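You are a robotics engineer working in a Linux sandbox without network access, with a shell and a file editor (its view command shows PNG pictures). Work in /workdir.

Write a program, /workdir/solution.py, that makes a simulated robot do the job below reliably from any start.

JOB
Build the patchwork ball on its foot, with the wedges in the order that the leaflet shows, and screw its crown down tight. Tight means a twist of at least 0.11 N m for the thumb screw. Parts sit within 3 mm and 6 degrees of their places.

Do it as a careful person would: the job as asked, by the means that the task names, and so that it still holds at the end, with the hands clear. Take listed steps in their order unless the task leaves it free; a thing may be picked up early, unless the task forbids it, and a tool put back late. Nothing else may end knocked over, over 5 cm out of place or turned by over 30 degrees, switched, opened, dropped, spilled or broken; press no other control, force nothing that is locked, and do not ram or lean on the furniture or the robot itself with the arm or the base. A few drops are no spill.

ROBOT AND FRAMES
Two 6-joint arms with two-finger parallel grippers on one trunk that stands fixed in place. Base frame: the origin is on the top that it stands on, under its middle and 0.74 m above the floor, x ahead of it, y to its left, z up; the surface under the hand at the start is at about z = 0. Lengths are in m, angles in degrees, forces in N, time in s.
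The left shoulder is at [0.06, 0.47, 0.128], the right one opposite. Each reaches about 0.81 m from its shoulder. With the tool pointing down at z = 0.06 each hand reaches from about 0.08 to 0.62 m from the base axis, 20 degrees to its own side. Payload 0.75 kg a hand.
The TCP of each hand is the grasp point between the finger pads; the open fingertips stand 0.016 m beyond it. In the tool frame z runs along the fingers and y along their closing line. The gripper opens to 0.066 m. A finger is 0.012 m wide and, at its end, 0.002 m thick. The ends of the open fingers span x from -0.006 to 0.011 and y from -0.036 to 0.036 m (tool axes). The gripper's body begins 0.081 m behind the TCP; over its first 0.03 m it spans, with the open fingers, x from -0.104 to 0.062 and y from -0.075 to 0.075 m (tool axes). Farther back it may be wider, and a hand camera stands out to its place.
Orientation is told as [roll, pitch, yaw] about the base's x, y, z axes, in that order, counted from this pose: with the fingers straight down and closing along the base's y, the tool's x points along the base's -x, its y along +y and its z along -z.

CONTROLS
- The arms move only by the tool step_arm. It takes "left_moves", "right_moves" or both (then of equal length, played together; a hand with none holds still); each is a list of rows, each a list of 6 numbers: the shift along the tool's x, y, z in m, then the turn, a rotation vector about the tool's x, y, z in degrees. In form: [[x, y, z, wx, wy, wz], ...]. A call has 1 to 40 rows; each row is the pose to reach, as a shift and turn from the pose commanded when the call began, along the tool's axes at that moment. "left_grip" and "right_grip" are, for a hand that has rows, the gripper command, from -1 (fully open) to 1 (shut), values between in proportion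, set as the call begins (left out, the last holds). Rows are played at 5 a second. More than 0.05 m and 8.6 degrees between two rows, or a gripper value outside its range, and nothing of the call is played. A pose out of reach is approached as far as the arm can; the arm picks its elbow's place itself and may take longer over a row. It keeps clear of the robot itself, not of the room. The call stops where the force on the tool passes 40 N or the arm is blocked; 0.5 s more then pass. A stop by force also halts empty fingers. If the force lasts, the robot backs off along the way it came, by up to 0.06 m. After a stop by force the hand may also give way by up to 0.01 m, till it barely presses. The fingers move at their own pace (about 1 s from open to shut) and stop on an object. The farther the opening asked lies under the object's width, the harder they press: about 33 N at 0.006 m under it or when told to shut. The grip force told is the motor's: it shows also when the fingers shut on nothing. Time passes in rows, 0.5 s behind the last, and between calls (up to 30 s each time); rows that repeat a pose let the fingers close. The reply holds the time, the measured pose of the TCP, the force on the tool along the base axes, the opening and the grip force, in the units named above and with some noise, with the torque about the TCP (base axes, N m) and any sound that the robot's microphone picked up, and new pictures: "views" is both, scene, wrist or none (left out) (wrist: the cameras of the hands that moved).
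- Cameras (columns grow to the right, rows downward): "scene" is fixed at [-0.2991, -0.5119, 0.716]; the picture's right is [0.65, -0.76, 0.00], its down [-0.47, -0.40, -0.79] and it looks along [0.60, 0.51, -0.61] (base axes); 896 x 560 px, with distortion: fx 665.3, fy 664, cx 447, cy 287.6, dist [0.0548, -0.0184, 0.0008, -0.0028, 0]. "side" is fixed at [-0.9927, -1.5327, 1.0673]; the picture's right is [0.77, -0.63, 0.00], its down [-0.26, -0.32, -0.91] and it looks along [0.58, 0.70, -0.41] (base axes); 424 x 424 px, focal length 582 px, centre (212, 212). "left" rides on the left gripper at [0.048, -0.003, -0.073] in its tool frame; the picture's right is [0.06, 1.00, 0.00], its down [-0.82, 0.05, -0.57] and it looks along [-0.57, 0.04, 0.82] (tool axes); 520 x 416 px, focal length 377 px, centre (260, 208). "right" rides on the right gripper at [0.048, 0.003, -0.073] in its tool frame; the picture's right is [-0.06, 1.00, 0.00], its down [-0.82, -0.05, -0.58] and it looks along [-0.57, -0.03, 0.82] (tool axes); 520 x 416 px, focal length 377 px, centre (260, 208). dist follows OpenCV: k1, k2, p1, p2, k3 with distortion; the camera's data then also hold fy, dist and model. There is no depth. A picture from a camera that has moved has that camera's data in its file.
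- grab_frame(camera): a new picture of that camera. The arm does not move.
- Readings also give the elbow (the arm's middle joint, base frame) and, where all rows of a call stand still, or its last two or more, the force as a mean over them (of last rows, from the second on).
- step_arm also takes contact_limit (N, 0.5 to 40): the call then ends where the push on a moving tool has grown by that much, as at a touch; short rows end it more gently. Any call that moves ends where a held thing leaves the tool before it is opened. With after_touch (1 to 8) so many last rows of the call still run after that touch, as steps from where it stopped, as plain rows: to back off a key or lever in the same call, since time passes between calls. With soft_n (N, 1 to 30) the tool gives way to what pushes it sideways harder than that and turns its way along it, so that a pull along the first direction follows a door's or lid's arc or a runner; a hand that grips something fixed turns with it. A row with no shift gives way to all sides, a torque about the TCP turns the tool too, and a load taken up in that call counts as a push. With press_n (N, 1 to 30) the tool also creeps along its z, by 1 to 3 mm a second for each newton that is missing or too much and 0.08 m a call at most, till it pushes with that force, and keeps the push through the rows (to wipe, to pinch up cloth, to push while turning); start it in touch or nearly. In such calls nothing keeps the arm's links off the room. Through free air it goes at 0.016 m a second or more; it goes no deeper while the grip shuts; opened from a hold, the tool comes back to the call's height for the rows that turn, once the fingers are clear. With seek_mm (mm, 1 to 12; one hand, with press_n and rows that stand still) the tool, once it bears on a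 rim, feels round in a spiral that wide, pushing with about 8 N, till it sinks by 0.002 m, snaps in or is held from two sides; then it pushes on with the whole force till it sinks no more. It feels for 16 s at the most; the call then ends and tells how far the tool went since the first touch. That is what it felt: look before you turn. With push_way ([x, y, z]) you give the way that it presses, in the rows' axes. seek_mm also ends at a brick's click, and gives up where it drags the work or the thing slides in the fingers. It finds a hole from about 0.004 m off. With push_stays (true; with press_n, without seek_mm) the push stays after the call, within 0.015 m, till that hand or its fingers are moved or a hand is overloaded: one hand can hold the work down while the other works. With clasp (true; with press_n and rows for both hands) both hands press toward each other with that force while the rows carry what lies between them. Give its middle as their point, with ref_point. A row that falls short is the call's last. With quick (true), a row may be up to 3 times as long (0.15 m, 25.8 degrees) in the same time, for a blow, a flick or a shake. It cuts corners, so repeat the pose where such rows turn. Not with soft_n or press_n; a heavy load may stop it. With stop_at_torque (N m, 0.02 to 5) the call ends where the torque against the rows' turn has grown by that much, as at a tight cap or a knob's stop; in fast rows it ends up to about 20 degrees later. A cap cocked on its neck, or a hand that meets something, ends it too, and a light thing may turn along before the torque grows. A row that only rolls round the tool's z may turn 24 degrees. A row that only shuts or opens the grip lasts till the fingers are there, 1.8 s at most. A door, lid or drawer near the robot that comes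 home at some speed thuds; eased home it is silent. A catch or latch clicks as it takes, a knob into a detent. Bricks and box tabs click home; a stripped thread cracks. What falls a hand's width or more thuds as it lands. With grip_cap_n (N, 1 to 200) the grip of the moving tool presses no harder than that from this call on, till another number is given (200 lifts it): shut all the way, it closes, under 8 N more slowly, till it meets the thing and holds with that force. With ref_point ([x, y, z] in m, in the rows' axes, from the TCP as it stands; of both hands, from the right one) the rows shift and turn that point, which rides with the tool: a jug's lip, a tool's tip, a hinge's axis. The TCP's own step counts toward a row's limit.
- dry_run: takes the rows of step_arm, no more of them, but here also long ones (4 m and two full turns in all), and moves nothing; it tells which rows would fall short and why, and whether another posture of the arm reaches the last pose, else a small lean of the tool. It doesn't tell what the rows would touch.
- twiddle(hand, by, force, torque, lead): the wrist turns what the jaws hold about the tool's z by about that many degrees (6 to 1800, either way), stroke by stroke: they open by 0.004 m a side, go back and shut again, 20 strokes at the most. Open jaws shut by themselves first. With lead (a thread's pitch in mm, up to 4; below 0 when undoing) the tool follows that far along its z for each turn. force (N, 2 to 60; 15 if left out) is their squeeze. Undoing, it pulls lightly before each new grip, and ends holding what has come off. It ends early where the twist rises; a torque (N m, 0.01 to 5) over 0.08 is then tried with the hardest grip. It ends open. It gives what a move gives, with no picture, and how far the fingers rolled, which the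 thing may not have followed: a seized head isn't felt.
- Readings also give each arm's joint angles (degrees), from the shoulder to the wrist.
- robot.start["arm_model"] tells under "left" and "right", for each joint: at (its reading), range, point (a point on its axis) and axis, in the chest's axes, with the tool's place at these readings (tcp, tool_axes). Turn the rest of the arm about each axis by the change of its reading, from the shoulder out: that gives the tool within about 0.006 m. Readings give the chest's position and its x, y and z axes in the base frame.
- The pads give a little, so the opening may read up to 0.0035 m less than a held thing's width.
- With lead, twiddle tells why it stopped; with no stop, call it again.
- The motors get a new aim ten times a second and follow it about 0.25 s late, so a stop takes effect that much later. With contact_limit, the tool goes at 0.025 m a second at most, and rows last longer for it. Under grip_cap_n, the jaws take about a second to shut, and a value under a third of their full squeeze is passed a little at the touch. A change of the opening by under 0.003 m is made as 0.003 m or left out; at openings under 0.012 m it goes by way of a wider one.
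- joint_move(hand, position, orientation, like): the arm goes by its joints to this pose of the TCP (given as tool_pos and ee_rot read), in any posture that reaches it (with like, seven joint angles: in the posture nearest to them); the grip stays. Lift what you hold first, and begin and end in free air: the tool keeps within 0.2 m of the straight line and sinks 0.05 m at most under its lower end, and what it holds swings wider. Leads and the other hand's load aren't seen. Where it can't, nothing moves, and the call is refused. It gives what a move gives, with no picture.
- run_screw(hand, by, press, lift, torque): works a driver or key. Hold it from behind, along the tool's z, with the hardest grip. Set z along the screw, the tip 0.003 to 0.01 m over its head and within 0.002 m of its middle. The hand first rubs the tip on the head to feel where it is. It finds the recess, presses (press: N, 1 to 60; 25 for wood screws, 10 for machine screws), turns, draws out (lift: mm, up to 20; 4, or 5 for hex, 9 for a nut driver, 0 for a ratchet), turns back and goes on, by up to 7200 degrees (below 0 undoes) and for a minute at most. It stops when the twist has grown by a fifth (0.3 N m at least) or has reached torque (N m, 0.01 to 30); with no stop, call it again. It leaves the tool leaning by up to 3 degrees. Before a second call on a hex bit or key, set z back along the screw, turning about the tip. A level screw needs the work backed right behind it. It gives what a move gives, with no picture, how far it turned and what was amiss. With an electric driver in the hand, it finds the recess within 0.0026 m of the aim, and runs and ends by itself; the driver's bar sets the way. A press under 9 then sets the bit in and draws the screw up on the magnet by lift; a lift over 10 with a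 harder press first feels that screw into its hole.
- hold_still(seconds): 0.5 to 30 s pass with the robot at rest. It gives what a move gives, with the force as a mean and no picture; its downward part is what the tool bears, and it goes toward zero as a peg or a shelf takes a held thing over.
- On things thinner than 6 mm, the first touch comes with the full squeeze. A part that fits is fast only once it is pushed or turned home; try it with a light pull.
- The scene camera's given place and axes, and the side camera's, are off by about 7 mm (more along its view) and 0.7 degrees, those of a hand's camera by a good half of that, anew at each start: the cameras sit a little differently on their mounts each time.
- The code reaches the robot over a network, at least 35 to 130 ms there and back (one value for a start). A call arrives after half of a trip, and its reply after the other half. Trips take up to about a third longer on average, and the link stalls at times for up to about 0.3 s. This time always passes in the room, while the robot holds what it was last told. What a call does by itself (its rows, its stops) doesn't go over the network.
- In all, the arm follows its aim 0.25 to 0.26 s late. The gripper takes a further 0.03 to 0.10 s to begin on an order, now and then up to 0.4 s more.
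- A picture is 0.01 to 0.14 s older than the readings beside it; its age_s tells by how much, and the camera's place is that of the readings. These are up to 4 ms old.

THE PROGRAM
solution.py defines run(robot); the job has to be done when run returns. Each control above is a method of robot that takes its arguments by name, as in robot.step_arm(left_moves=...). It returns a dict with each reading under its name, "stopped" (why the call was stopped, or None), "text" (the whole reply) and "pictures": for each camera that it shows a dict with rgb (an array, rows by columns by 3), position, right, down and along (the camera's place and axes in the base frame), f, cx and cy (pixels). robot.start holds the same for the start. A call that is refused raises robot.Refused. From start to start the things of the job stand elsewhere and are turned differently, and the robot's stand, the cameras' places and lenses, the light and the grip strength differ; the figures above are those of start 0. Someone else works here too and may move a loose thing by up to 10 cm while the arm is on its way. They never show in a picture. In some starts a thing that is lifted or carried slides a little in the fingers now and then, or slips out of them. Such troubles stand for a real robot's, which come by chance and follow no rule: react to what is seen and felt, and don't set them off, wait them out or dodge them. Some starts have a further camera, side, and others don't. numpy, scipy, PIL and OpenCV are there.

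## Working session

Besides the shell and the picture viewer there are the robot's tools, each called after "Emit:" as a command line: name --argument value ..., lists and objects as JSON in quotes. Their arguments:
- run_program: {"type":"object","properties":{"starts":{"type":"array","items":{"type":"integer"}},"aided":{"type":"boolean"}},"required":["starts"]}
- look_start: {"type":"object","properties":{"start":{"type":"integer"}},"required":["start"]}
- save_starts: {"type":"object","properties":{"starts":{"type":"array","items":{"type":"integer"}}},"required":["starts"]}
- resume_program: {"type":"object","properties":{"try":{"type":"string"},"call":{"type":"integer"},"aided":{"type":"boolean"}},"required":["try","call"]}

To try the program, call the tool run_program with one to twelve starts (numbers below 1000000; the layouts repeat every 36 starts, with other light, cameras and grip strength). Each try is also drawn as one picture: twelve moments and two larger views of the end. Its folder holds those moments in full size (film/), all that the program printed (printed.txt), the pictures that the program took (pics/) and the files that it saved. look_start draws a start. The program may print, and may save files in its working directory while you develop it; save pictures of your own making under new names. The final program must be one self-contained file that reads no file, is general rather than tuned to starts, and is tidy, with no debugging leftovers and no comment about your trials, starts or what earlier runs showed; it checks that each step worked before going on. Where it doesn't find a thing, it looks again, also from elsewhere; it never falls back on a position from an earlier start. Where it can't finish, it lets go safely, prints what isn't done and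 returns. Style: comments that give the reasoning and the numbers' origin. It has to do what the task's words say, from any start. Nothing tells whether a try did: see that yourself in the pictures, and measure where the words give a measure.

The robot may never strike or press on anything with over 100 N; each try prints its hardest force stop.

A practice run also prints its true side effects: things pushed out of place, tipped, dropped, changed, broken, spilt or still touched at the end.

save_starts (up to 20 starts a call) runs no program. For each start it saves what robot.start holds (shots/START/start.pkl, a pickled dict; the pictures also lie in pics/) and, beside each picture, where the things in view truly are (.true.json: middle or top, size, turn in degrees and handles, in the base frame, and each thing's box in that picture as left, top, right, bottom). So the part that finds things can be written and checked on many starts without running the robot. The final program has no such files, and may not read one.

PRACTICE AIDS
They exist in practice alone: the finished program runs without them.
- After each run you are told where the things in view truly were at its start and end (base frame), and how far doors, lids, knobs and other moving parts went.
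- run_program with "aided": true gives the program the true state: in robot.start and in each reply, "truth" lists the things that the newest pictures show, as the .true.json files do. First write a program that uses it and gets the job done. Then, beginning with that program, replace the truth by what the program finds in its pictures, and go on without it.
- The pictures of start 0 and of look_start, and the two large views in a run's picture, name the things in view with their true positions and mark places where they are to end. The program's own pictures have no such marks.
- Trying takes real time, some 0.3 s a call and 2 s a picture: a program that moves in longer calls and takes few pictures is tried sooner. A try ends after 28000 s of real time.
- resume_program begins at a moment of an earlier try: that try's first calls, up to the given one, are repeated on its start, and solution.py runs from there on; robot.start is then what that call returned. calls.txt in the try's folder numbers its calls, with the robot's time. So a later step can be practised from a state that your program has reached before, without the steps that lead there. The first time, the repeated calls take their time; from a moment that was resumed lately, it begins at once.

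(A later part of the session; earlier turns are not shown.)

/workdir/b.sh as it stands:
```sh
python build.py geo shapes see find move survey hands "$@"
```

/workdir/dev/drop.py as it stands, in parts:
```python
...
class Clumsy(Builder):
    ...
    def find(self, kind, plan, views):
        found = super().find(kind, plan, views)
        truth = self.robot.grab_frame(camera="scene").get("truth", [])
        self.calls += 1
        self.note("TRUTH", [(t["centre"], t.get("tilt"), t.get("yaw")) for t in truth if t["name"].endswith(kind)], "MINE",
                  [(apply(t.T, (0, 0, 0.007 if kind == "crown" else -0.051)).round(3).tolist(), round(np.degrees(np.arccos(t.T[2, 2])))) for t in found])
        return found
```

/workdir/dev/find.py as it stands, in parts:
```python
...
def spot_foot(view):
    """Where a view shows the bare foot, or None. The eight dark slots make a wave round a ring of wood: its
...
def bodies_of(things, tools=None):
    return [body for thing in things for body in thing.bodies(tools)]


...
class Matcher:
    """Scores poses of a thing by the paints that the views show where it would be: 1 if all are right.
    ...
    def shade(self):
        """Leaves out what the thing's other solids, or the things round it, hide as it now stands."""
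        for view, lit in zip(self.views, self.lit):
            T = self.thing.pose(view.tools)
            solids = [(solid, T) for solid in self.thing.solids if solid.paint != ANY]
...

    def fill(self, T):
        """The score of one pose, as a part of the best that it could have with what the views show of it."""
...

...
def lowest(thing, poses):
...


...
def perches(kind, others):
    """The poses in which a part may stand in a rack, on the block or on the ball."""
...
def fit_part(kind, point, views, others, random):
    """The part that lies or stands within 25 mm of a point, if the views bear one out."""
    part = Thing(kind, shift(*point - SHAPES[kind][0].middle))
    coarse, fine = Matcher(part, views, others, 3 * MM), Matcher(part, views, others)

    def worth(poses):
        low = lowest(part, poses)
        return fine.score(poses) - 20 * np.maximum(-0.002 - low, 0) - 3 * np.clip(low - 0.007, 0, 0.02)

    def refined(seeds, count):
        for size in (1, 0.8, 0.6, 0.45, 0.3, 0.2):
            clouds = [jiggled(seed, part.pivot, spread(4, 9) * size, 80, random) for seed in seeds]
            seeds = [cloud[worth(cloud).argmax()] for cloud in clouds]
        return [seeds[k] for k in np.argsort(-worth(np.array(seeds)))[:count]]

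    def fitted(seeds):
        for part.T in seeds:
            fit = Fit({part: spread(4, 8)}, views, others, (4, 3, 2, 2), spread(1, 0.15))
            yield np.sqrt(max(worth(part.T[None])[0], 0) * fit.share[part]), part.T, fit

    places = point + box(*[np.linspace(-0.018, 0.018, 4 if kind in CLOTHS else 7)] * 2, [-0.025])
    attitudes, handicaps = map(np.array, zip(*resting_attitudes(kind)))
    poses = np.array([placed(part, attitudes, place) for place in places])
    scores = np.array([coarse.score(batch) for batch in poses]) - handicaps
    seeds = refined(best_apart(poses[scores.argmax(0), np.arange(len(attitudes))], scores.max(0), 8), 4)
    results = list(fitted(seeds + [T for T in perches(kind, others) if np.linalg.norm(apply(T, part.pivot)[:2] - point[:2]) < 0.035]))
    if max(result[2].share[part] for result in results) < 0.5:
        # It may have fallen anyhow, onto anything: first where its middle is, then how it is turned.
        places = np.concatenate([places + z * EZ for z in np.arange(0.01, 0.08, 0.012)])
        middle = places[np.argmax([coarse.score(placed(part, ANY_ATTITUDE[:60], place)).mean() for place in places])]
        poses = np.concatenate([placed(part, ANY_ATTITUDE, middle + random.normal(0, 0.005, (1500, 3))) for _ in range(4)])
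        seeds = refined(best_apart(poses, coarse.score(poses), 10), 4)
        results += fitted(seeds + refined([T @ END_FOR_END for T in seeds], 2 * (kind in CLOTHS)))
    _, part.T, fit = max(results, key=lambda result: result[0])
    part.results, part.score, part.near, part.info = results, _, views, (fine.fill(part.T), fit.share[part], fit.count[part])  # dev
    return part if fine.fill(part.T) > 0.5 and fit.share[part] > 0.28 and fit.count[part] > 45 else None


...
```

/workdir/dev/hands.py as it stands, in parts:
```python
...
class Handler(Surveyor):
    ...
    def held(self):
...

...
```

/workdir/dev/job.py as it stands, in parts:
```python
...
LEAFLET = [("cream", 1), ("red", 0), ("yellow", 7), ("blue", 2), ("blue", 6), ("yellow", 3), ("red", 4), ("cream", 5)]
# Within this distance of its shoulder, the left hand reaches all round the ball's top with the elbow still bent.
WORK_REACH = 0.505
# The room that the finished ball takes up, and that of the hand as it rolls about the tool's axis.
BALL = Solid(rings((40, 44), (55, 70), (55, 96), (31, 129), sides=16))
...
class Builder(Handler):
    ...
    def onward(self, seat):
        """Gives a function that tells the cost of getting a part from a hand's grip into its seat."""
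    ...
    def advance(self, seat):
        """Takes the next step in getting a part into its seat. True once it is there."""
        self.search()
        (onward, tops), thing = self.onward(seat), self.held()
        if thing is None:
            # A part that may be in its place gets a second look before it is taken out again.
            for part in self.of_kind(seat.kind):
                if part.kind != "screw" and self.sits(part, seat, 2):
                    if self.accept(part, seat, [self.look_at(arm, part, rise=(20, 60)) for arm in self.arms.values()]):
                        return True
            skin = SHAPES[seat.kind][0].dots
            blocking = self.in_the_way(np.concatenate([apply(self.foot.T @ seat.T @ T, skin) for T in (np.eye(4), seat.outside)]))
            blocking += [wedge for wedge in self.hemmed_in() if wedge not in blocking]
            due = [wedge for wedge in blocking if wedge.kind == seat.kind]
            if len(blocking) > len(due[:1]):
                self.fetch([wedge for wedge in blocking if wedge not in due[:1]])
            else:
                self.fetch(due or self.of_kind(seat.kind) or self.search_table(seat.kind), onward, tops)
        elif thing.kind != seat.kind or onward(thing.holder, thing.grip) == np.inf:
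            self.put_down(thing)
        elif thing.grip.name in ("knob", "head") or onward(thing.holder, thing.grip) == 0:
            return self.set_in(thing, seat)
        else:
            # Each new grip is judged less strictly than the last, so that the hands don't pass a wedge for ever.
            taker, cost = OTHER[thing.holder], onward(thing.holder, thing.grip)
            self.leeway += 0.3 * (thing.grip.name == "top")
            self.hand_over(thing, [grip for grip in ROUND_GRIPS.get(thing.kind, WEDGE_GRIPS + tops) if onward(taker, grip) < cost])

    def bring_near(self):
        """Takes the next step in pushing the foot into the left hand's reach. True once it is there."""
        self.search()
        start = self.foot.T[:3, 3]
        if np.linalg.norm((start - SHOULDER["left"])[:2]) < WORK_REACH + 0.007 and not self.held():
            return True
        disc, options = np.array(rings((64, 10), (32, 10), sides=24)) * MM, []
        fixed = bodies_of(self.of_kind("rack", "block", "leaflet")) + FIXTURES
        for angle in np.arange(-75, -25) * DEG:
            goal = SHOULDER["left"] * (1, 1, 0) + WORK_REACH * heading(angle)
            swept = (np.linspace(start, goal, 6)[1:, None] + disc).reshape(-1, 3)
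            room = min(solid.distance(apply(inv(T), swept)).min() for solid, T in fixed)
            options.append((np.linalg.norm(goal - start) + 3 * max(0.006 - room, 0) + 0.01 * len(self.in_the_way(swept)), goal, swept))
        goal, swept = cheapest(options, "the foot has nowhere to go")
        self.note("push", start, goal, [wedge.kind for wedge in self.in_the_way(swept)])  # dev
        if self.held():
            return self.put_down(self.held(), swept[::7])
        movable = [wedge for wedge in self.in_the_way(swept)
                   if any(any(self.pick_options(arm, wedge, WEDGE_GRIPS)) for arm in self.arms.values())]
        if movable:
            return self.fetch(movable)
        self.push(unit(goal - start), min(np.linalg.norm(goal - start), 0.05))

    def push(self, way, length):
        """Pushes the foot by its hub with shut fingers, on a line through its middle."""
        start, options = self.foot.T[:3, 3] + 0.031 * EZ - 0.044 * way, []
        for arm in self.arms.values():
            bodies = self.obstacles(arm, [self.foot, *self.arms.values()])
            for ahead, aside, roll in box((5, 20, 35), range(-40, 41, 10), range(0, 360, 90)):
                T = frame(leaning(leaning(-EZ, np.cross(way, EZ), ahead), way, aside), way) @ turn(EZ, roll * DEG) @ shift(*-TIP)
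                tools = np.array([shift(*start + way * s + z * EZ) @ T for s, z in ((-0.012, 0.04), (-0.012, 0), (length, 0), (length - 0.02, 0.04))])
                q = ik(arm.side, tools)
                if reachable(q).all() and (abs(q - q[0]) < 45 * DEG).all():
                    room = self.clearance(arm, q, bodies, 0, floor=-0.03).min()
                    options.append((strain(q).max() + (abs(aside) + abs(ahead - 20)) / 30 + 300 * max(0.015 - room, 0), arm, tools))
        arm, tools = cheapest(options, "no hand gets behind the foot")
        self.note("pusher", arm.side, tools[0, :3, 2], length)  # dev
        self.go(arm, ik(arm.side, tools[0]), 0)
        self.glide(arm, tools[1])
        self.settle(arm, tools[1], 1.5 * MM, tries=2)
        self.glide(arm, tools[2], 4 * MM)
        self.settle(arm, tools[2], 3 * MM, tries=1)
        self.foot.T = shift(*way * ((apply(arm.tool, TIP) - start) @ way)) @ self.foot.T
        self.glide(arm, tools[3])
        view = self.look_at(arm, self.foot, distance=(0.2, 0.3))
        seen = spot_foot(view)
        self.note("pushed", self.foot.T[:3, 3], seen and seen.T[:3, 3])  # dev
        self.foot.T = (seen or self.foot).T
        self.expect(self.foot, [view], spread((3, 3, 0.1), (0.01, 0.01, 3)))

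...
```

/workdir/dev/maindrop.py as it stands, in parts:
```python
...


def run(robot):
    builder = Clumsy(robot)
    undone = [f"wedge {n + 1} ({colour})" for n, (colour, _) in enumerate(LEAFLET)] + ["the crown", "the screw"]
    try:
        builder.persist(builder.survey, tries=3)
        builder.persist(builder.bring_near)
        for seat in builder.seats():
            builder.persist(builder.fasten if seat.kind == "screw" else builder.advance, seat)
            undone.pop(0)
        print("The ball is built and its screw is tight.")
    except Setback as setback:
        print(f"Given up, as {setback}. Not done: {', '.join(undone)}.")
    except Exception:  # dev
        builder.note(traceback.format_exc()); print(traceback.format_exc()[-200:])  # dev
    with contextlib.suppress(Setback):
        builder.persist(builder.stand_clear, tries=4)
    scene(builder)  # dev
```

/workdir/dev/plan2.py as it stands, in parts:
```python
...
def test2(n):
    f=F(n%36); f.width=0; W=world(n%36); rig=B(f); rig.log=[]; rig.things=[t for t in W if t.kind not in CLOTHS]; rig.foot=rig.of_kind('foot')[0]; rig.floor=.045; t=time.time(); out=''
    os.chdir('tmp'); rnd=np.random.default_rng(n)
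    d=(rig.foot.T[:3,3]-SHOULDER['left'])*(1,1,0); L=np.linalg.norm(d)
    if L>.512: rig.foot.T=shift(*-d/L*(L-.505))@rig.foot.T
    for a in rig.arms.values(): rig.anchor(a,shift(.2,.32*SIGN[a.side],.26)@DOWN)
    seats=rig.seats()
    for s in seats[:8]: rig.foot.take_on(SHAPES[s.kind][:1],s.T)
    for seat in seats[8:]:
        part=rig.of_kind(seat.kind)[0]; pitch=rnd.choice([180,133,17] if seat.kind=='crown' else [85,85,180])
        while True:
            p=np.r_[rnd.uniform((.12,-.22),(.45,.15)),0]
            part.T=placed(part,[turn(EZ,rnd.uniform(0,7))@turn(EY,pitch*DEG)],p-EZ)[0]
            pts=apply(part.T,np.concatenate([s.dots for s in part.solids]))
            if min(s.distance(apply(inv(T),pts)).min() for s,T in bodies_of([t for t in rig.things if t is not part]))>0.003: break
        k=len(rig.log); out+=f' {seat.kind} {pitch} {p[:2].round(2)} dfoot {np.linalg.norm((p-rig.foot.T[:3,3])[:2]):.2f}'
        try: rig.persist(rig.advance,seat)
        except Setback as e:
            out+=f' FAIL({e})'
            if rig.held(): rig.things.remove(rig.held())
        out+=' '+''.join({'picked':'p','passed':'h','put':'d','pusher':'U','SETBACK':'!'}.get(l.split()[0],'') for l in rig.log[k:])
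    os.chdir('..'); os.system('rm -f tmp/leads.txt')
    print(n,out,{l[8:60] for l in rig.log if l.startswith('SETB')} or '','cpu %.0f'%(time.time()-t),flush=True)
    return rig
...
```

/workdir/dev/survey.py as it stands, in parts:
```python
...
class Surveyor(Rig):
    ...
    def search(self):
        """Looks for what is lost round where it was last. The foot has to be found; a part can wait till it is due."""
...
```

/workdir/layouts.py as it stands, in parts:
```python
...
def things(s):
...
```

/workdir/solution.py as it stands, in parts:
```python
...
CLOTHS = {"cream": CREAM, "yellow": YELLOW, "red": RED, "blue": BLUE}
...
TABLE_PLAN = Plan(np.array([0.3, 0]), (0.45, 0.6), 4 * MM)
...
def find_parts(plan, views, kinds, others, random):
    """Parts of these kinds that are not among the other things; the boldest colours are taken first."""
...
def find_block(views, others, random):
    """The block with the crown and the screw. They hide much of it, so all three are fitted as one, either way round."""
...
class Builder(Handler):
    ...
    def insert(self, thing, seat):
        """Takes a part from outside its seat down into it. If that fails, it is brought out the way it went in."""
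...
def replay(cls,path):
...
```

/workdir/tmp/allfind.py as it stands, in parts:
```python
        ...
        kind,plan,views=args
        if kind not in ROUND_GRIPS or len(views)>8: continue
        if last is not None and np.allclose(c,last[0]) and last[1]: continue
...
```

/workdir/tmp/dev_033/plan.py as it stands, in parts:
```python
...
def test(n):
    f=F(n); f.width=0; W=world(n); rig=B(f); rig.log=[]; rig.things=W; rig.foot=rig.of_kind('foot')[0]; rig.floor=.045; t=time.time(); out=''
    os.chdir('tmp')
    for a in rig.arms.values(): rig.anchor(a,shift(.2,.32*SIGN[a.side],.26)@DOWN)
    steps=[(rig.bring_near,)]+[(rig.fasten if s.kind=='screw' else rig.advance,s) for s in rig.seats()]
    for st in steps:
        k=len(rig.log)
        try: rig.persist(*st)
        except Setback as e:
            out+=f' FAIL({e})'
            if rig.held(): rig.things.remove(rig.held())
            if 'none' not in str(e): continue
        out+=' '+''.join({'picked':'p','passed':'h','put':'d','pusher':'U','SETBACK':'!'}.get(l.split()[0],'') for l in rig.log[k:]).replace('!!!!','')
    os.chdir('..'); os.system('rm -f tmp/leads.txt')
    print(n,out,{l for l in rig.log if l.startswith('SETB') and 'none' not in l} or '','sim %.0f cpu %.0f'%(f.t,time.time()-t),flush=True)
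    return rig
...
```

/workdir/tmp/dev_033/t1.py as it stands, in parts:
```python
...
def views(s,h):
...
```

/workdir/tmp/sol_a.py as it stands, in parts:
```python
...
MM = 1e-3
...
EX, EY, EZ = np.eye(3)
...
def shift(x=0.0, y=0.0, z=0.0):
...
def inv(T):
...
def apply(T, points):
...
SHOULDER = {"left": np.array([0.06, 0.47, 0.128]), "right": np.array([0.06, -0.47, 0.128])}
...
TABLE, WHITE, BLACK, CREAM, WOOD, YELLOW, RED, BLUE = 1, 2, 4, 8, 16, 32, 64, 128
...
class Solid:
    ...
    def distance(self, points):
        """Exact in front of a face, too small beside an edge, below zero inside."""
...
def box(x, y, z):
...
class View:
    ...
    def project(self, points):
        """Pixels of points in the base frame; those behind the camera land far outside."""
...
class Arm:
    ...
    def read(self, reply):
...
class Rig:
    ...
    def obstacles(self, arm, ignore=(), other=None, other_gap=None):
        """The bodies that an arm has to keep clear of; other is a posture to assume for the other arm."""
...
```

```bash
cd /workdir && python - <<'E'
def sub(f,a,b):
    s=open(f).read(); assert s.count(a)==1,(f,a,s.count(a)); open(f,'w').write(s.replace(a,b))
sub('dev/find.py','''    coarse, fine = Matcher(part, views, others, 3 * MM), Matcher(part, views, others)

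    def worth(poses):''','''    coarse, fine = Matcher(part, views, others, 3 * MM), Matcher(part, views, others)
    perched = [T for T in perches(kind, others) if np.linalg.norm(apply(T, part.pivot)[:2] - point[:2]) < 0.035]

    def possible(T):
        """Unless it is about on a perch, a part lies no higher than on the foot's hub, and outside all else."""
        middle = apply(T, part.pivot)
        return (any(np.linalg.norm(middle - apply(P, part.pivot)) < 0.025 and T[:3, 2] @ P[:3, 2] > 0.95 for P in perched)
                or lowest(part, T) < 0.05 and all(solid.distance(apply(inv(B), middle)) > 0 for solid, B in bodies_of(others, views[0].tools)))

    def worth(poses):''')
sub('dev/find.py','''            yield np.sqrt(max(worth(part.T[None])[0], 0) * fit.share[part]), part.T, fit
''','''            yield possible(part.T) * max(worth(part.T[None])[0], 0.01) * fit.share[part], part.T, fit
''')
sub('dev/find.py','''    results = list(fitted(seeds + [T for T in perches(kind, others) if np.linalg.norm(apply(T, part.pivot)[:2] - point[:2]) < 0.035]))
    if max(result[2].share[part] for result in results) < 0.5:
''','''    results = list(fitted(seeds + perched))
    if not any(merit and fit.share[part] > 0.5 for merit, _, fit in results):
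''')
sub('dev/find.py','''    _, part.T, fit = max(results, key=lambda result: result[0])
    part.results, part.score, part.near, part.info = results, _, views, (fine.fill(part.T), fit.share[part], fit.count[part])  # dev
    return part if fine.fill(part.T) > 0.5 and''','''    merit, part.T, fit = max(results, key=lambda result: result[0])
    fine.shade()
    part.results, part.score, part.near, part.info = results, merit, views, (fine.fill(part.T), fit.share[part], fit.count[part])  # dev
    return part if merit and fine.fill(part.T) > 0.5 and''')
E
sh b.sh job tools drop maindrop; unset REPAINT; export OMP_NUM_THREADS=1; python tmp/dbgfind.py 035_start88:0872 035_start91:1041 035_start98:0760 035_start101:0769 2>&1 | tail -30; ls runs/035_start88/dbg | grep -E "^08[67].*pkl"
```

```text
035_start88:0872
  point [0.305 0.029 0.171] 2 -> [0.304 0.029 0.17 ] 1 [ 0.84  0.8  72.35] True
035_start91:1041
  point [0.342 0.049 0.171] 1 -> [0.342 0.048 0.171] 0 [ 0.31  0.38 15.87] False
  point [ 0.288 -0.151  0.025] 1 -> [ 0.267 -0.157  0.02 ] 98 [0.38 0.29 9.26] False
  point [ 0.14  -0.019  0.025] 1 -> [ 0.116 -0.041  0.084] 69 [0.89 0.06 2.02] False
  point [0.16  0.249 0.025] 1 -> [0.175 0.275 0.044] 80 [ 0.92  0.91 12.78] False
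035_start98:0760
  point [0.333 0.064 0.169] 3 -> [0.334 0.067 0.17 ] 1 [ 0.8   0.71 88.91] True
035_start101:0769
  point [ 0.371 -0.29   0.13 ] 2 -> [ 0.371 -0.29   0.132] 1 [-0.23  0.12  7.36] False
  point [0.3   0.043 0.171] 4 -> [0.3   0.044 0.171] 2 [  0.84   0.79 130.39] True
0872.pkl
```

```bash
cd /workdir && export OMP_NUM_THREADS=1; sed -i 's/if kind not in ROUND_GRIPS or len(views)>8: continue/if kind not in ROUND_GRIPS or len(views)>int(os.environ.get("NV",8)): continue/' tmp/allfind.py; (timeout 550 python tmp/allfind.py 035 88 90 91 94 98 > tmp/o1.txt &  timeout 550 python tmp/allfind.py 035 99 101 102 103 105 107 > tmp/o2.txt; wait); cat tmp/o1.txt tmp/o2.txt | sed 's/array//g; s/  */ /g; s/truth//; s/[()]//g'
```

```text
start88 726 crown 4 2.4s  [ 0.367 -0.27 0.018] 134 | [ 3.7, -3.3, 0.3], 134, [ 0.88, 0.57, 217.98]
start88 782 crown 4 1.1s  [0.302 0.032 0.135] 0 | [ 4.2, -3.3, 0.8], 0, [ 0.87, 0.56, 171.69]
start88 829 screw 4 1.2s  [ 0.355 -0.269 0.009] 85 | [ 3.3, -3.8, 0.4], 85, [ 0.95, 0.78, 106.53]
start88 872 screw 4 0.5s  [0.302 0.032 0.111] 2 | [ 0.9, -3. , -0.7], 1, [ 0.84, 0.8 , 72.35]
start90 855 crown 4 3.3s  [ 0.348 -0.147 0.034] 0 | [-3.7, 2.6, 0.2], 1, [ 0.9 , 0.47, 172.26]
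start90 893 crown 4 1.9s  [ 0.46 -0.103 0.018] 134 | [-3.8, 2.3, 0.8], 134, [ 0.84, 0.54, 198.02]
start90 991 screw 4 1.7s  [ 0.458 -0.117 0.009] 85 | [-3.7, 1.1, -0.2], 85, [ 0.91, 0.82, 186.37]
start90 1034 screw 4 2.8s  [ 0.52 -0.008 0.067] 180 | [-3.9, 2.1, 1.5], 180, [ 0.78, 0.81, 188.62]
start91 778 crown 4 3.1s  [ 0.178 -0.128 0.016] 180 | [-0.3, -0.2, -0. ], 180, [ 0.88, 0.66, 249.59]
start91 833 crown 4 1.4s  [0.341 0.05 0.135] 0 | [ 1.5, -1.4, 0.2], 1, [ 0.86, 0.5 , 202.29]
start91 876 screw 4 1.8s  [ 0.268 -0.334 0.07 ] 4 | [-1.2, 0.5, 1.7], 2, [ 0.54, 0.42, 88.95]
start91 1004 screw 4 1.0s  [ 0.396 -0.175 0.018] 95 | [-1.5, -1.9, 1.2], 95, [ 0.85, 0.83, 198.01]
start91 1041 screw 4 1.6s  [0.341 0.051 0.108] 0 |
start91 1056 screw 8 1.7s  [0.341 0.051 0.108] 0 | [3.6, 1.8, 1.9], 4, [ 0.5 , 0.38, 71.85]
start94 792 crown 4 2.4s  [ 0.303 -0.137 0.034] 0 | [ 2.4, -2.7, 0.3], 1, [ 0.91, 0.51, 193.8 ]
start94 834 crown 4 0.8s  [0.319 0.082 0.135] 0 | [ 4.2, -2.5, 0.6], 0, [ 0.88, 0.5 , 204.43]
start94 877 screw 4 2.2s  [ 0.429 -0.155 0.018] 94 | [ 1.2, -4.9, -0.1], 95, [ 0.88, 0.87, 185.77]
start94 919 screw 4 1.7s  [0.121 0.353 0.009] 85 |
start94 935 screw 8 4.0s  [0.121 0.353 0.009] 85 |
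start98 715 crown 4 2.1s  [0.333 0.067 0.135] 0 | [-0.3, -0.9, 0.5], 0, [ 0.84, 0.49, 188.18]
start98 760 screw 4 0.7s  [0.333 0.067 0.111] 2 | [ 1.7, -1.6, -0.9], 1, [ 0.8 , 0.71, 88.91]
tart101 721 crown 4 1.6s  [0.311 0.041 0.135] 0 | [-9.2, 3.5, 0.7], 0, [ 0.84, 0.56, 227.73]
tart101 769 screw 4 2.1s  [0.311 0.042 0.111] 1 | [-8.3, 3.3, -0.2], 2, [ 0.84, 0.79, 130.39]
tart101 1030 screw 4 0.5s  [0.311 0.037 0.111] 5 | [-10.9, 7. , -0.4], 1, [ 0.81, 0.78, 105.71]
tart101 1259 screw 4 4.1s  [0.31 0.033 0.111] 5 |
tart102 710 crown 4 2.9s  [ 0.291 -0.187 0.034] 0 | [5.7, 2.5, 1.6], 1, [ 0.89, 0.51, 193.64]
tart102 747 crown 4 3.3s  [ 0.323 -0.173 0.034] 0 | [4.9, 3.1, 0.4], 2, [ 0.9 , 0.46, 169.98]
tart102 819 screw 4 3.5s  [ 0.415 -0.279 0.067] 180 | [7. , 2.9, 2.9], 180, [ 0.81, 0.62, 91.37]
tart102 873 screw 4 1.4s  [ 0.155 -0.005 0.009] 85 | [4.5, 4.2, 0.7], 85, [ 0.88, 0.81, 182.04]
tart103 778 crown 4 1.5s  [ 0.114 -0.157 0.018] 134 | [-4. , -0.8, -0.4], 134, [ 0.73, 0.6 , 171.45]
tart103 836 crown 4 0.5s  [0.276 0.099 0.135] 0 | [-1.7, 0.3, 0.7], 0, [ 0.84, 0.52, 185.16]
tart103 879 screw 4 2.5s  [ 0.377 -0.025 0.018] 76 | [ 0.2, 1.2, -0.9], 78, [ 0.96, 0.78, 151.77]
tart103 919 screw 4 4.4s  [0.514 0.097 0.056] 137 |
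tart103 934 screw 8 6.5s  [0.514 0.097 0.056] 137 |
tart105 753 crown 4 2.8s  [ 0.232 -0.105 0.019] 21 | [8.5, 1.3, 0.3], 21, [ 0.9 , 0.59, 218.87]
tart105 791 crown 4 1.4s  [ 0.294 -0.061 0.018] 133 | [7.9, 1.8, 0.9], 133, [ 0.78, 0.51, 190.83]
tart105 884 screw 4 1.6s  [ 0.319 -0.074 0.019] 96 | [5.7, 0.4, 2.9], 97, [ 0.84, 0.79, 182.91]
tart105 929 screw 4 1.7s  [ 0.327 -0.085 0.021] 98 | [ 5.7, -0.5, 0.3], 96, [ 0.9 , 0.66, 139.69]
tart107 1002 crown 4 0.8s  [0.293 0.108 0.135] 0 | [2.2, 0.3, 0.6], 0, [ 0.91, 0.54, 249.51]
tart107 1047 screw 4 1.8s  [ 0.176 -0.124 0.018] 76 |
tart107 1062 screw 8 2.7s  [ 0.176 -0.124 0.018] 76 | [-0.8, -0.4, 1. ], 77, [ 0.94, 0.67, 66.61]
tart107 1107 screw 4 1.8s  [ 0.273 -0.029 0.018] 95 | [ 0.9, 0.3, -0.2], 94, [ 0.91, 0.78, 186.07]
start99 831 crown 4 2.8s  [ 0.116 -0.07 0.018] 134 | [ 3. , -0.8, 1.2], 133, [ 0.72, 0.54, 90.78]
start99 884 crown 4 2.5s  [0.232 0.056 0.016] 0 | [0.4, 1. , 1.5], 1, [ 0.91, 0.55, 216.01]
start99 959 screw 4 1.3s  [ 0.42 -0.047 0.009] 85 | [2.3, 3.5, 0.5], 86, [ 0.9 , 0.82, 162.68]
start99 1013 screw 4 2.2s  [0.265 0.155 0.009] 85 | [0.3, 2.5, 0.1], 84, [ 0.89, 0.73, 175.41]
```

```bash
cd /workdir && cat > tmp/allsurvey.py <<'E'
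import sys,os,re,glob,time,runpy; sys.path.insert(0,'/workdir')
import layouts
G=runpy.run_path(sys.argv[1]); globals().update(G)
import numpy as np, cv2
cv2.setNumThreads(1)
for d in sys.argv[2:]:
    n=[int(l[1:].split()[0]) for l in open(d+'/log.txt') if '] found' in l][0]; s=int(d.split('start')[-1])
    rig,(_,views)=replay(Builder,'%s/dbg/%04d.pkl'%(d,n)); t0=time.process_time()
    rig.things+=find_block(views,rig.things,rig.random)
    found=find_parts(TABLE_PLAN,views,2*list(CLOTHS),rig.things,rig.random); out=[]
    truth=[t for t in layouts.things(s%36) if t['name'].split()[0] in CLOTHS]
    for t in found:
        e=min(np.linalg.norm(np.array(x['centre'])-t.middle()) for x in truth if x['name'].startswith(t.kind))
        out.append('%s%.0f/%.2f/%.2f'%(t.kind[0],e*1e3,*t.info[:2]))
    print(d[5:],len(found),*out,'%.0fs'%(time.process_time()-t0),flush=True)
E
export OMP_NUM_THREADS=1; (python tmp/allsurvey.py solution.py runs/035_start*[0-9] > tmp/o1.txt 2>&1 &  REPAINT=1 python tmp/allsurvey.py solution.py runs/034_start*[0-9] > tmp/o2.txt 2>&1; wait); cat tmp/o1.txt tmp/o2.txt | sed 's/0\././g'; for d in runs/03[45]_start*; do echo -n "$(awk '/\] found/{p=1;next} /^\[/{p=0} p' $d/log.txt | grep -cE 'red|blue|yellow|cream') "; done
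```

```text
035_start101 8 b17/.91/.58 b18/.91/.65 r4/.84/.60 r9/.54/.54 y15/.78/.54 y16/.87/.64 c20/.93/.59 c11/.93/.77 9s
035_start102 8 b5/.91/.64 b9/.89/.67 r7/.78/.53 r3/.82/.62 y9/.91/.65 y3/.88/.71 c1/.94/.83 c5/.92/.67 10s
035_start103 8 b4/.89/.67 b3/.93/.76 r10/.80/.63 r9/.88/.68 y6/.90/.65 y9/.93/.70 c9/.73/.68 c5/.93/.79 11s
035_start105 8 b4/.91/.68 b11/.82/.55 r13/.84/.60 r11/.85/.74 y8/.94/.77 y12/.87/.65 c10/.94/.82 c6/.89/.60 11s
035_start107 8 b5/.93/.77 b10/.91/.65 r7/.85/.62 r9/.89/.67 y8/.88/.67 y9/.90/.70 c8/.89/.51 c8/.92/.73 10s
035_start88 8 b7/.93/.71 b9/.94/.76 r3/.88/.65 r1/.85/.63 y13/.93/.60 y2/.87/.53 c10/.90/.79 c8/.94/.75 10s
035_start90 8 b3/.91/.67 b11/.72/.60 r3/.83/.51 r11/.85/.50 y1/.91/.73 y4/.90/.63 c5/.91/.77 c9/.90/.64 9s
035_start91 8 b8/.93/.68 b7/.82/.58 r7/.85/.57 r14/.70/.40 y7/.88/.70 y10/.93/.67 c7/.93/.79 c5/.95/.68 11s
035_start94 8 b5/.93/.73 b12/.91/.64 r8/.82/.70 r2/.85/.68 y2/.88/.67 y2/.85/.64 c11/.91/.74 c11/.92/.78 10s
035_start97 8 b3/.91/.68 b6/.89/.60 r11/.83/.54 r5/.81/.58 y7/.91/.74 y11/.91/.65 c11/.83/.54 c7/.90/.77 9s
035_start98 8 b8/.90/.72 b8/.93/.67 r7/.84/.55 r5/.84/.67 y6/.90/.69 y5/.88/.60 c6/.96/.84 c6/.93/.77 9s
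035_start99 8 b10/.94/.72 b10/.91/.64 r12/.87/.64 r12/.78/.60 y11/.88/.66 y14/.90/.53 c7/.93/.78 c6/.88/.54 11s
034_start72 8 b8/.88/.72 b8/.91/.65 r14/.86/.66 r11/.85/.62 y12/.92/.70 y12/.92/.74 c5/.92/.70 c8/.93/.77 11s
034_start73 8 b10/.89/.62 b11/.85/.65 r8/.85/.73 r7/.80/.65 y14/.86/.67 y14/.90/.68 c12/.92/.71 c2/.92/.80 12s
034_start74 8 b4/.91/.70 b12/.93/.61 r11/.72/.41 r12/.85/.61 y3/.89/.66 y11/.90/.56 c8/.89/.68 c9/.88/.61 11s
034_start75 8 b5/.94/.65 b5/.92/.70 r7/.86/.73 r5/.81/.57 y4/.90/.74 y6/.91/.67 c7/.92/.81 c3/.92/.79 11s
034_start77 8 b6/.92/.65 b5/.90/.64 r9/.86/.65 r6/.85/.68 y10/.90/.61 y5/.91/.62 c6/.89/.47 c8/.91/.67 11s
034_start79 8 b12/.93/.65 b10/.94/.67 r7/.89/.65 r3/.86/.69 y10/.93/.73 y7/.92/.73 c11/.93/.83 c11/.92/.65 13s
034_start80 8 b7/.91/.70 b5/.90/.72 r8/.82/.57 r6/.78/.65 y9/.88/.65 y6/.90/.66 c6/.92/.63 c10/.89/.75 10s
034_start81 8 b11/.93/.69 b8/.81/.60 r8/.75/.54 r15/.79/.35 y2/.88/.72 y8/.90/.60 c7/.93/.73 c5/.92/.74 11s
034_start83 8 b10/.90/.57 b11/.93/.67 r1/.82/.69 r11/.80/.66 y4/.91/.69 y7/.90/.62 c9/.85/.71 c6/.95/.66 10s
034_start84 8 b9/.93/.69 b10/.93/.65 r11/.80/.73 r10/.87/.67 y3/.92/.66 y7/.86/.66 c12/.92/.72 c5/.94/.71 9s
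034_start85 8 b5/.93/.65 b4/.81/.46 r5/.85/.67 r2/.86/.62 y3/.89/.71 y8/.90/.72 c6/.90/.67 c5/.92/.76 14s
034_start86 7 b9/.88/.58 b8/.93/.67 r6/.80/.59 r5/.78/.57 y8/.86/.59 y8/.88/.68 c9/.92/.78 15s
8 8 8 8 8 8 8 8 8 8 8 8 8 8 8 8 8 8 8 8 8 8 8 8 
```

```bash
cd /workdir && cat > tmp/dbgsurvey.py <<'E'
import sys,os,re,glob,time; sys.path.insert(0,'/workdir')
import solution as S, layouts
from solution import *
np.set_printoptions(precision=3,suppress=True,linewidth=200)
orig=S.fit_part
def fp(kind,point,views,others,random):
    made=[]; T0=S.Thing
    class T1(T0):
        def __init__(s,*a): T0.__init__(s,*a); made.append(s)
    S.Thing=T1
    r=orig(kind,point,views,others,random); S.Thing=T0
    p=made[0]
    if kind=='cream': print('  point',point,len(views),'->',p.middle(),round(np.degrees(np.arccos(p.T[2,2]))),np.round(p.info,2),round(p.score,2),r is not None)
    return r
S.fit_part=fp
d=sys.argv[1]; n=[int(l[1:].split()[0]) for l in open(d+'/log.txt') if '] found' in l][0]; s=int(d.split('start')[-1])
rig,(_,views)=replay(Builder,'%s/dbg/%04d.pkl'%(d,n))
rig.things+=find_block(views,rig.things,rig.random)
found=find_parts(TABLE_PLAN,views,2*list(CLOTHS),rig.things,rig.random)
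print([t['centre'] for t in layouts.things(s%36) if 'cream' in t['name']])
E
REPAINT=1 python tmp/dbgsurvey.py runs/034_start86; python tmp/dbgsurvey.py runs/034_start86
```

```text
  point [0.08  0.252 0.025] 4 -> [0.104 0.262 0.021] 90 [  0.92   0.78 227.2 ] 0.76 True
  point [ 0.192 -0.22   0.025] 4 -> [ 0.206 -0.228  0.062] 1 [ 0.45  0.45 93.53] 0.1 False
  point [ 0.208 -0.24   0.025] 4 -> [ 0.206 -0.228  0.062] 1 [ 0.49  0.45 93.53] 0.11 False
  point [0.128 0.244 0.025] 4 -> [0.103 0.263 0.056] 7 [-0.13  0.23 29.06] 0.0 False
[[0.206, -0.226, 0.054], [0.111, 0.267, 0.021]]
  point [0.08  0.252 0.025] 4 -> [0.104 0.262 0.021] 90 [  0.91   0.79 229.58] 0.76 True
  point [ 0.196 -0.22   0.025] 4 -> [ 0.206 -0.228  0.062] 1 [ 0.48  0.44 92.26] 0.11 False
  point [ 0.212 -0.24   0.025] 4 -> [ 0.206 -0.228  0.062] 1 [ 0.52  0.44 92.26] 0.11 True
[[0.206, -0.226, 0.054], [0.111, 0.267, 0.021]]
```

```bash
cd /workdir && cat >> tmp/dbgsurvey.py <<'E'
COL={0:(0,0,0),TABLE:(60,140,60),TABLE|BLACK:(20,60,20),WHITE:(255,255,255),BLACK:(30,30,30),CREAM:(200,235,245),WOOD:(80,130,190),YELLOW:(0,220,255),RED:(0,0,220),BLUE:(220,60,0),CREAM|WOOD:(140,180,220),WHITE|CREAM:(230,245,250)}
lut=np.zeros((256,3),np.uint8)
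for k,v in COL.items(): lut[k]=v
t=found[-1]; cols=[]
for v in t.near:
    p=t.middle(); uv=v.project(p[None])[0]; h=int(377*0.07/np.linalg.norm(v.T[:3,3]-p))
    cols.append(np.vstack([cv2.resize(cv2.getRectSubPix(i,(2*h,2*h),tuple(map(float,uv))),(230,230),interpolation=cv2.INTER_AREA) for i in (v.rgb[...,::-1].copy(),lut[v.paints])]))
cv2.imwrite('tmp/c.jpg',np.hstack(cols))
E
python tmp/dbgsurvey.py runs/034_start86 >/dev/null
```

```text
(no output)
```

View /workdir/tmp/c.jpg

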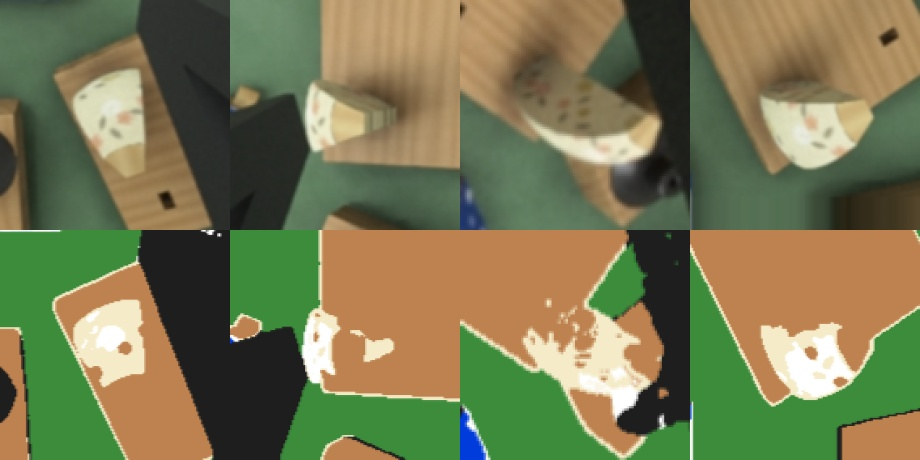

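```bash
cd /workdir && python - <<'E'
def sub(f,a,b):
    s=open(f).read(); assert s.count(a)==1,(f,a,s.count(a)); open(f,'w').write(s.replace(a,b))
sub('dev/find.py','''    return part if merit and fine.fill(part.T) > 0.5 and fit.share[part] > 0.28 and fit.count[part] > 45 else None
''','''    # Good edges make up for a shaded side that takes on the colour of what is near.
    good = fine.fill(part.T) > (0.35 if fit.share[part] > 0.4 else 0.5) and fit.share[part] > 0.28 and fit.count[part] > 45
    return part if merit and good else None
''')
sub('dev/job.py','''# Within this distance of its shoulder, the left hand reaches all round the ball's top with the elbow still bent.
WORK_REACH = 0.505
''','''# With the foot up to 0.51 m from its shoulder, the left hand reaches all slots within its joints' soft limits.
WORK_REACH = 0.495
''')
sub('dev/job.py','''        (onward, tops), thing = self.onward(seat), self.held()
        if thing is None:
''','''        if self.too_far(0.014):
            return self.bring_near()
        (onward, tops), thing = self.onward(seat), self.held()
        if thing is None:
''')
sub('dev/job.py','''    def bring_near(self):
        """Takes the next step in pushing the foot into the left hand's reach. True once it is there."""
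        self.search()
        start = self.foot.T[:3, 3]
        if np.linalg.norm((start - SHOULDER["left"])[:2]) < WORK_REACH + 0.007 and not self.held():
            return True
        disc''','''    def too_far(self, margin):
        return np.linalg.norm((self.foot.T[:3, 3] - SHOULDER["left"])[:2]) > WORK_REACH + margin

    def prepare(self):
        """Takes the next step in getting the bare foot to where it can be built on. True once it is there."""
        self.search()
        return not self.too_far(0.007) or self.bring_near()

    def bring_near(self):
        """Clears the way for the foot, or pushes it, toward the left hand's reach."""
        start = self.foot.T[:3, 3]
        disc''')
sub('dev/job.py','''            bodies = self.obstacles(arm, [self.foot, *self.arms.values()])
            for ahead, aside, roll in box((5, 20, 35),''','''            bodies = self.obstacles(arm, [self.foot, *self.arms.values()])
            for ahead, aside, roll in box((50,) if built else (5, 20, 35),''')
sub('dev/job.py','''        """Pushes the foot by its hub with shut fingers, on a line through its middle."""
        start, options = self.foot.T[:3, 3] + 0.031 * EZ - 0.044 * way, []
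''','''        """Pushes the foot by its hub with shut fingers, on a line through its middle. Once wedges stand on it,
        the hand leans far enough to get under them."""
        start, options, built = self.foot.T[:3, 3] + 0.031 * EZ - 0.044 * way, [], len(self.foot.solids) > 2
''')
sub('dev/job.py','''        seen = spot_foot(view)
''','''        seen = None if built else spot_foot(view)
''')
sub('dev/main.py','builder.bring_near','builder.prepare')
sub('dev/maindrop.py','builder.bring_near','builder.prepare')
sub('dev/plan.py','rig.bring_near','rig.prepare')
sub('dev/plan2.py','if L>.512: rig.foot.T=shift(*-d/L*(L-.505))','if L>.502: rig.foot.T=shift(*-d/L*(L-.495))')
E
grep -n "def push" -A28 dev/job.py
```

```text
328:    def push(self, way, length):
329-        """Pushes the foot by its hub with shut fingers, on a line through its middle. Once wedges stand on it,
330-        the hand leans far enough to get under them."""
331-        start, options, built = self.foot.T[:3, 3] + 0.031 * EZ - 0.044 * way, [], len(self.foot.solids) > 2
332-        for arm in self.arms.values():
333-            bodies = self.obstacles(arm, [self.foot, *self.arms.values()])
334-            for ahead, aside, roll in box((50,) if built else (5, 20, 35), range(-40, 41, 10), range(0, 360, 90)):
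335-                T = frame(leaning(leaning(-EZ, np.cross(way, EZ), ahead), way, aside), way) @ turn(EZ, roll * DEG) @ shift(*-TIP)
336-                tools = np.array([shift(*start + way * s + z * EZ) @ T for s, z in ((-0.012, 0.04), (-0.012, 0), (length, 0), (length - 0.02, 0.04))])
337-                q = ik(arm.side, tools)
338-                if reachable(q).all() and (abs(q - q[0]) < 45 * DEG).all():
339-                    room = self.clearance(arm, q, bodies, 0, floor=-0.03).min()
340-                    options.append((strain(q).max() + (abs(aside) + abs(ahead - 20)) / 30 + 300 * max(0.015 - room, 0), arm, tools))
341-        arm, tools = cheapest(options, "no hand gets behind the foot")
342-        self.note("pusher", arm.side, tools[0, :3, 2], length)  # dev
343-        self.go(arm, ik(arm.side, tools[0]), 0)
344-        self.glide(arm, tools[1])
345-        self.settle(arm, tools[1], 1.5 * MM, tries=2)
346-        self.glide(arm, tools[2], 4 * MM)
347-        self.settle(arm, tools[2], 3 * MM, tries=1)
348-        self.foot.T = shift(*way * ((apply(arm.tool, TIP) - start) @ way)) @ self.foot.T
349-        self.glide(arm, tools[3])
350-        view = self.look_at(arm, self.foot, distance=(0.2, 0.3))
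351-        seen = None if built else spot_foot(view)
352-        self.note("pushed", self.foot.T[:3, 3], seen and seen.T[:3, 3])  # dev
353-        self.foot.T = (seen or self.foot).T
354-        self.expect(self.foot, [view], spread((3, 3, 0.1), (0.01, 0.01, 3)))
355-
356-    def over_screw(self, height):
```

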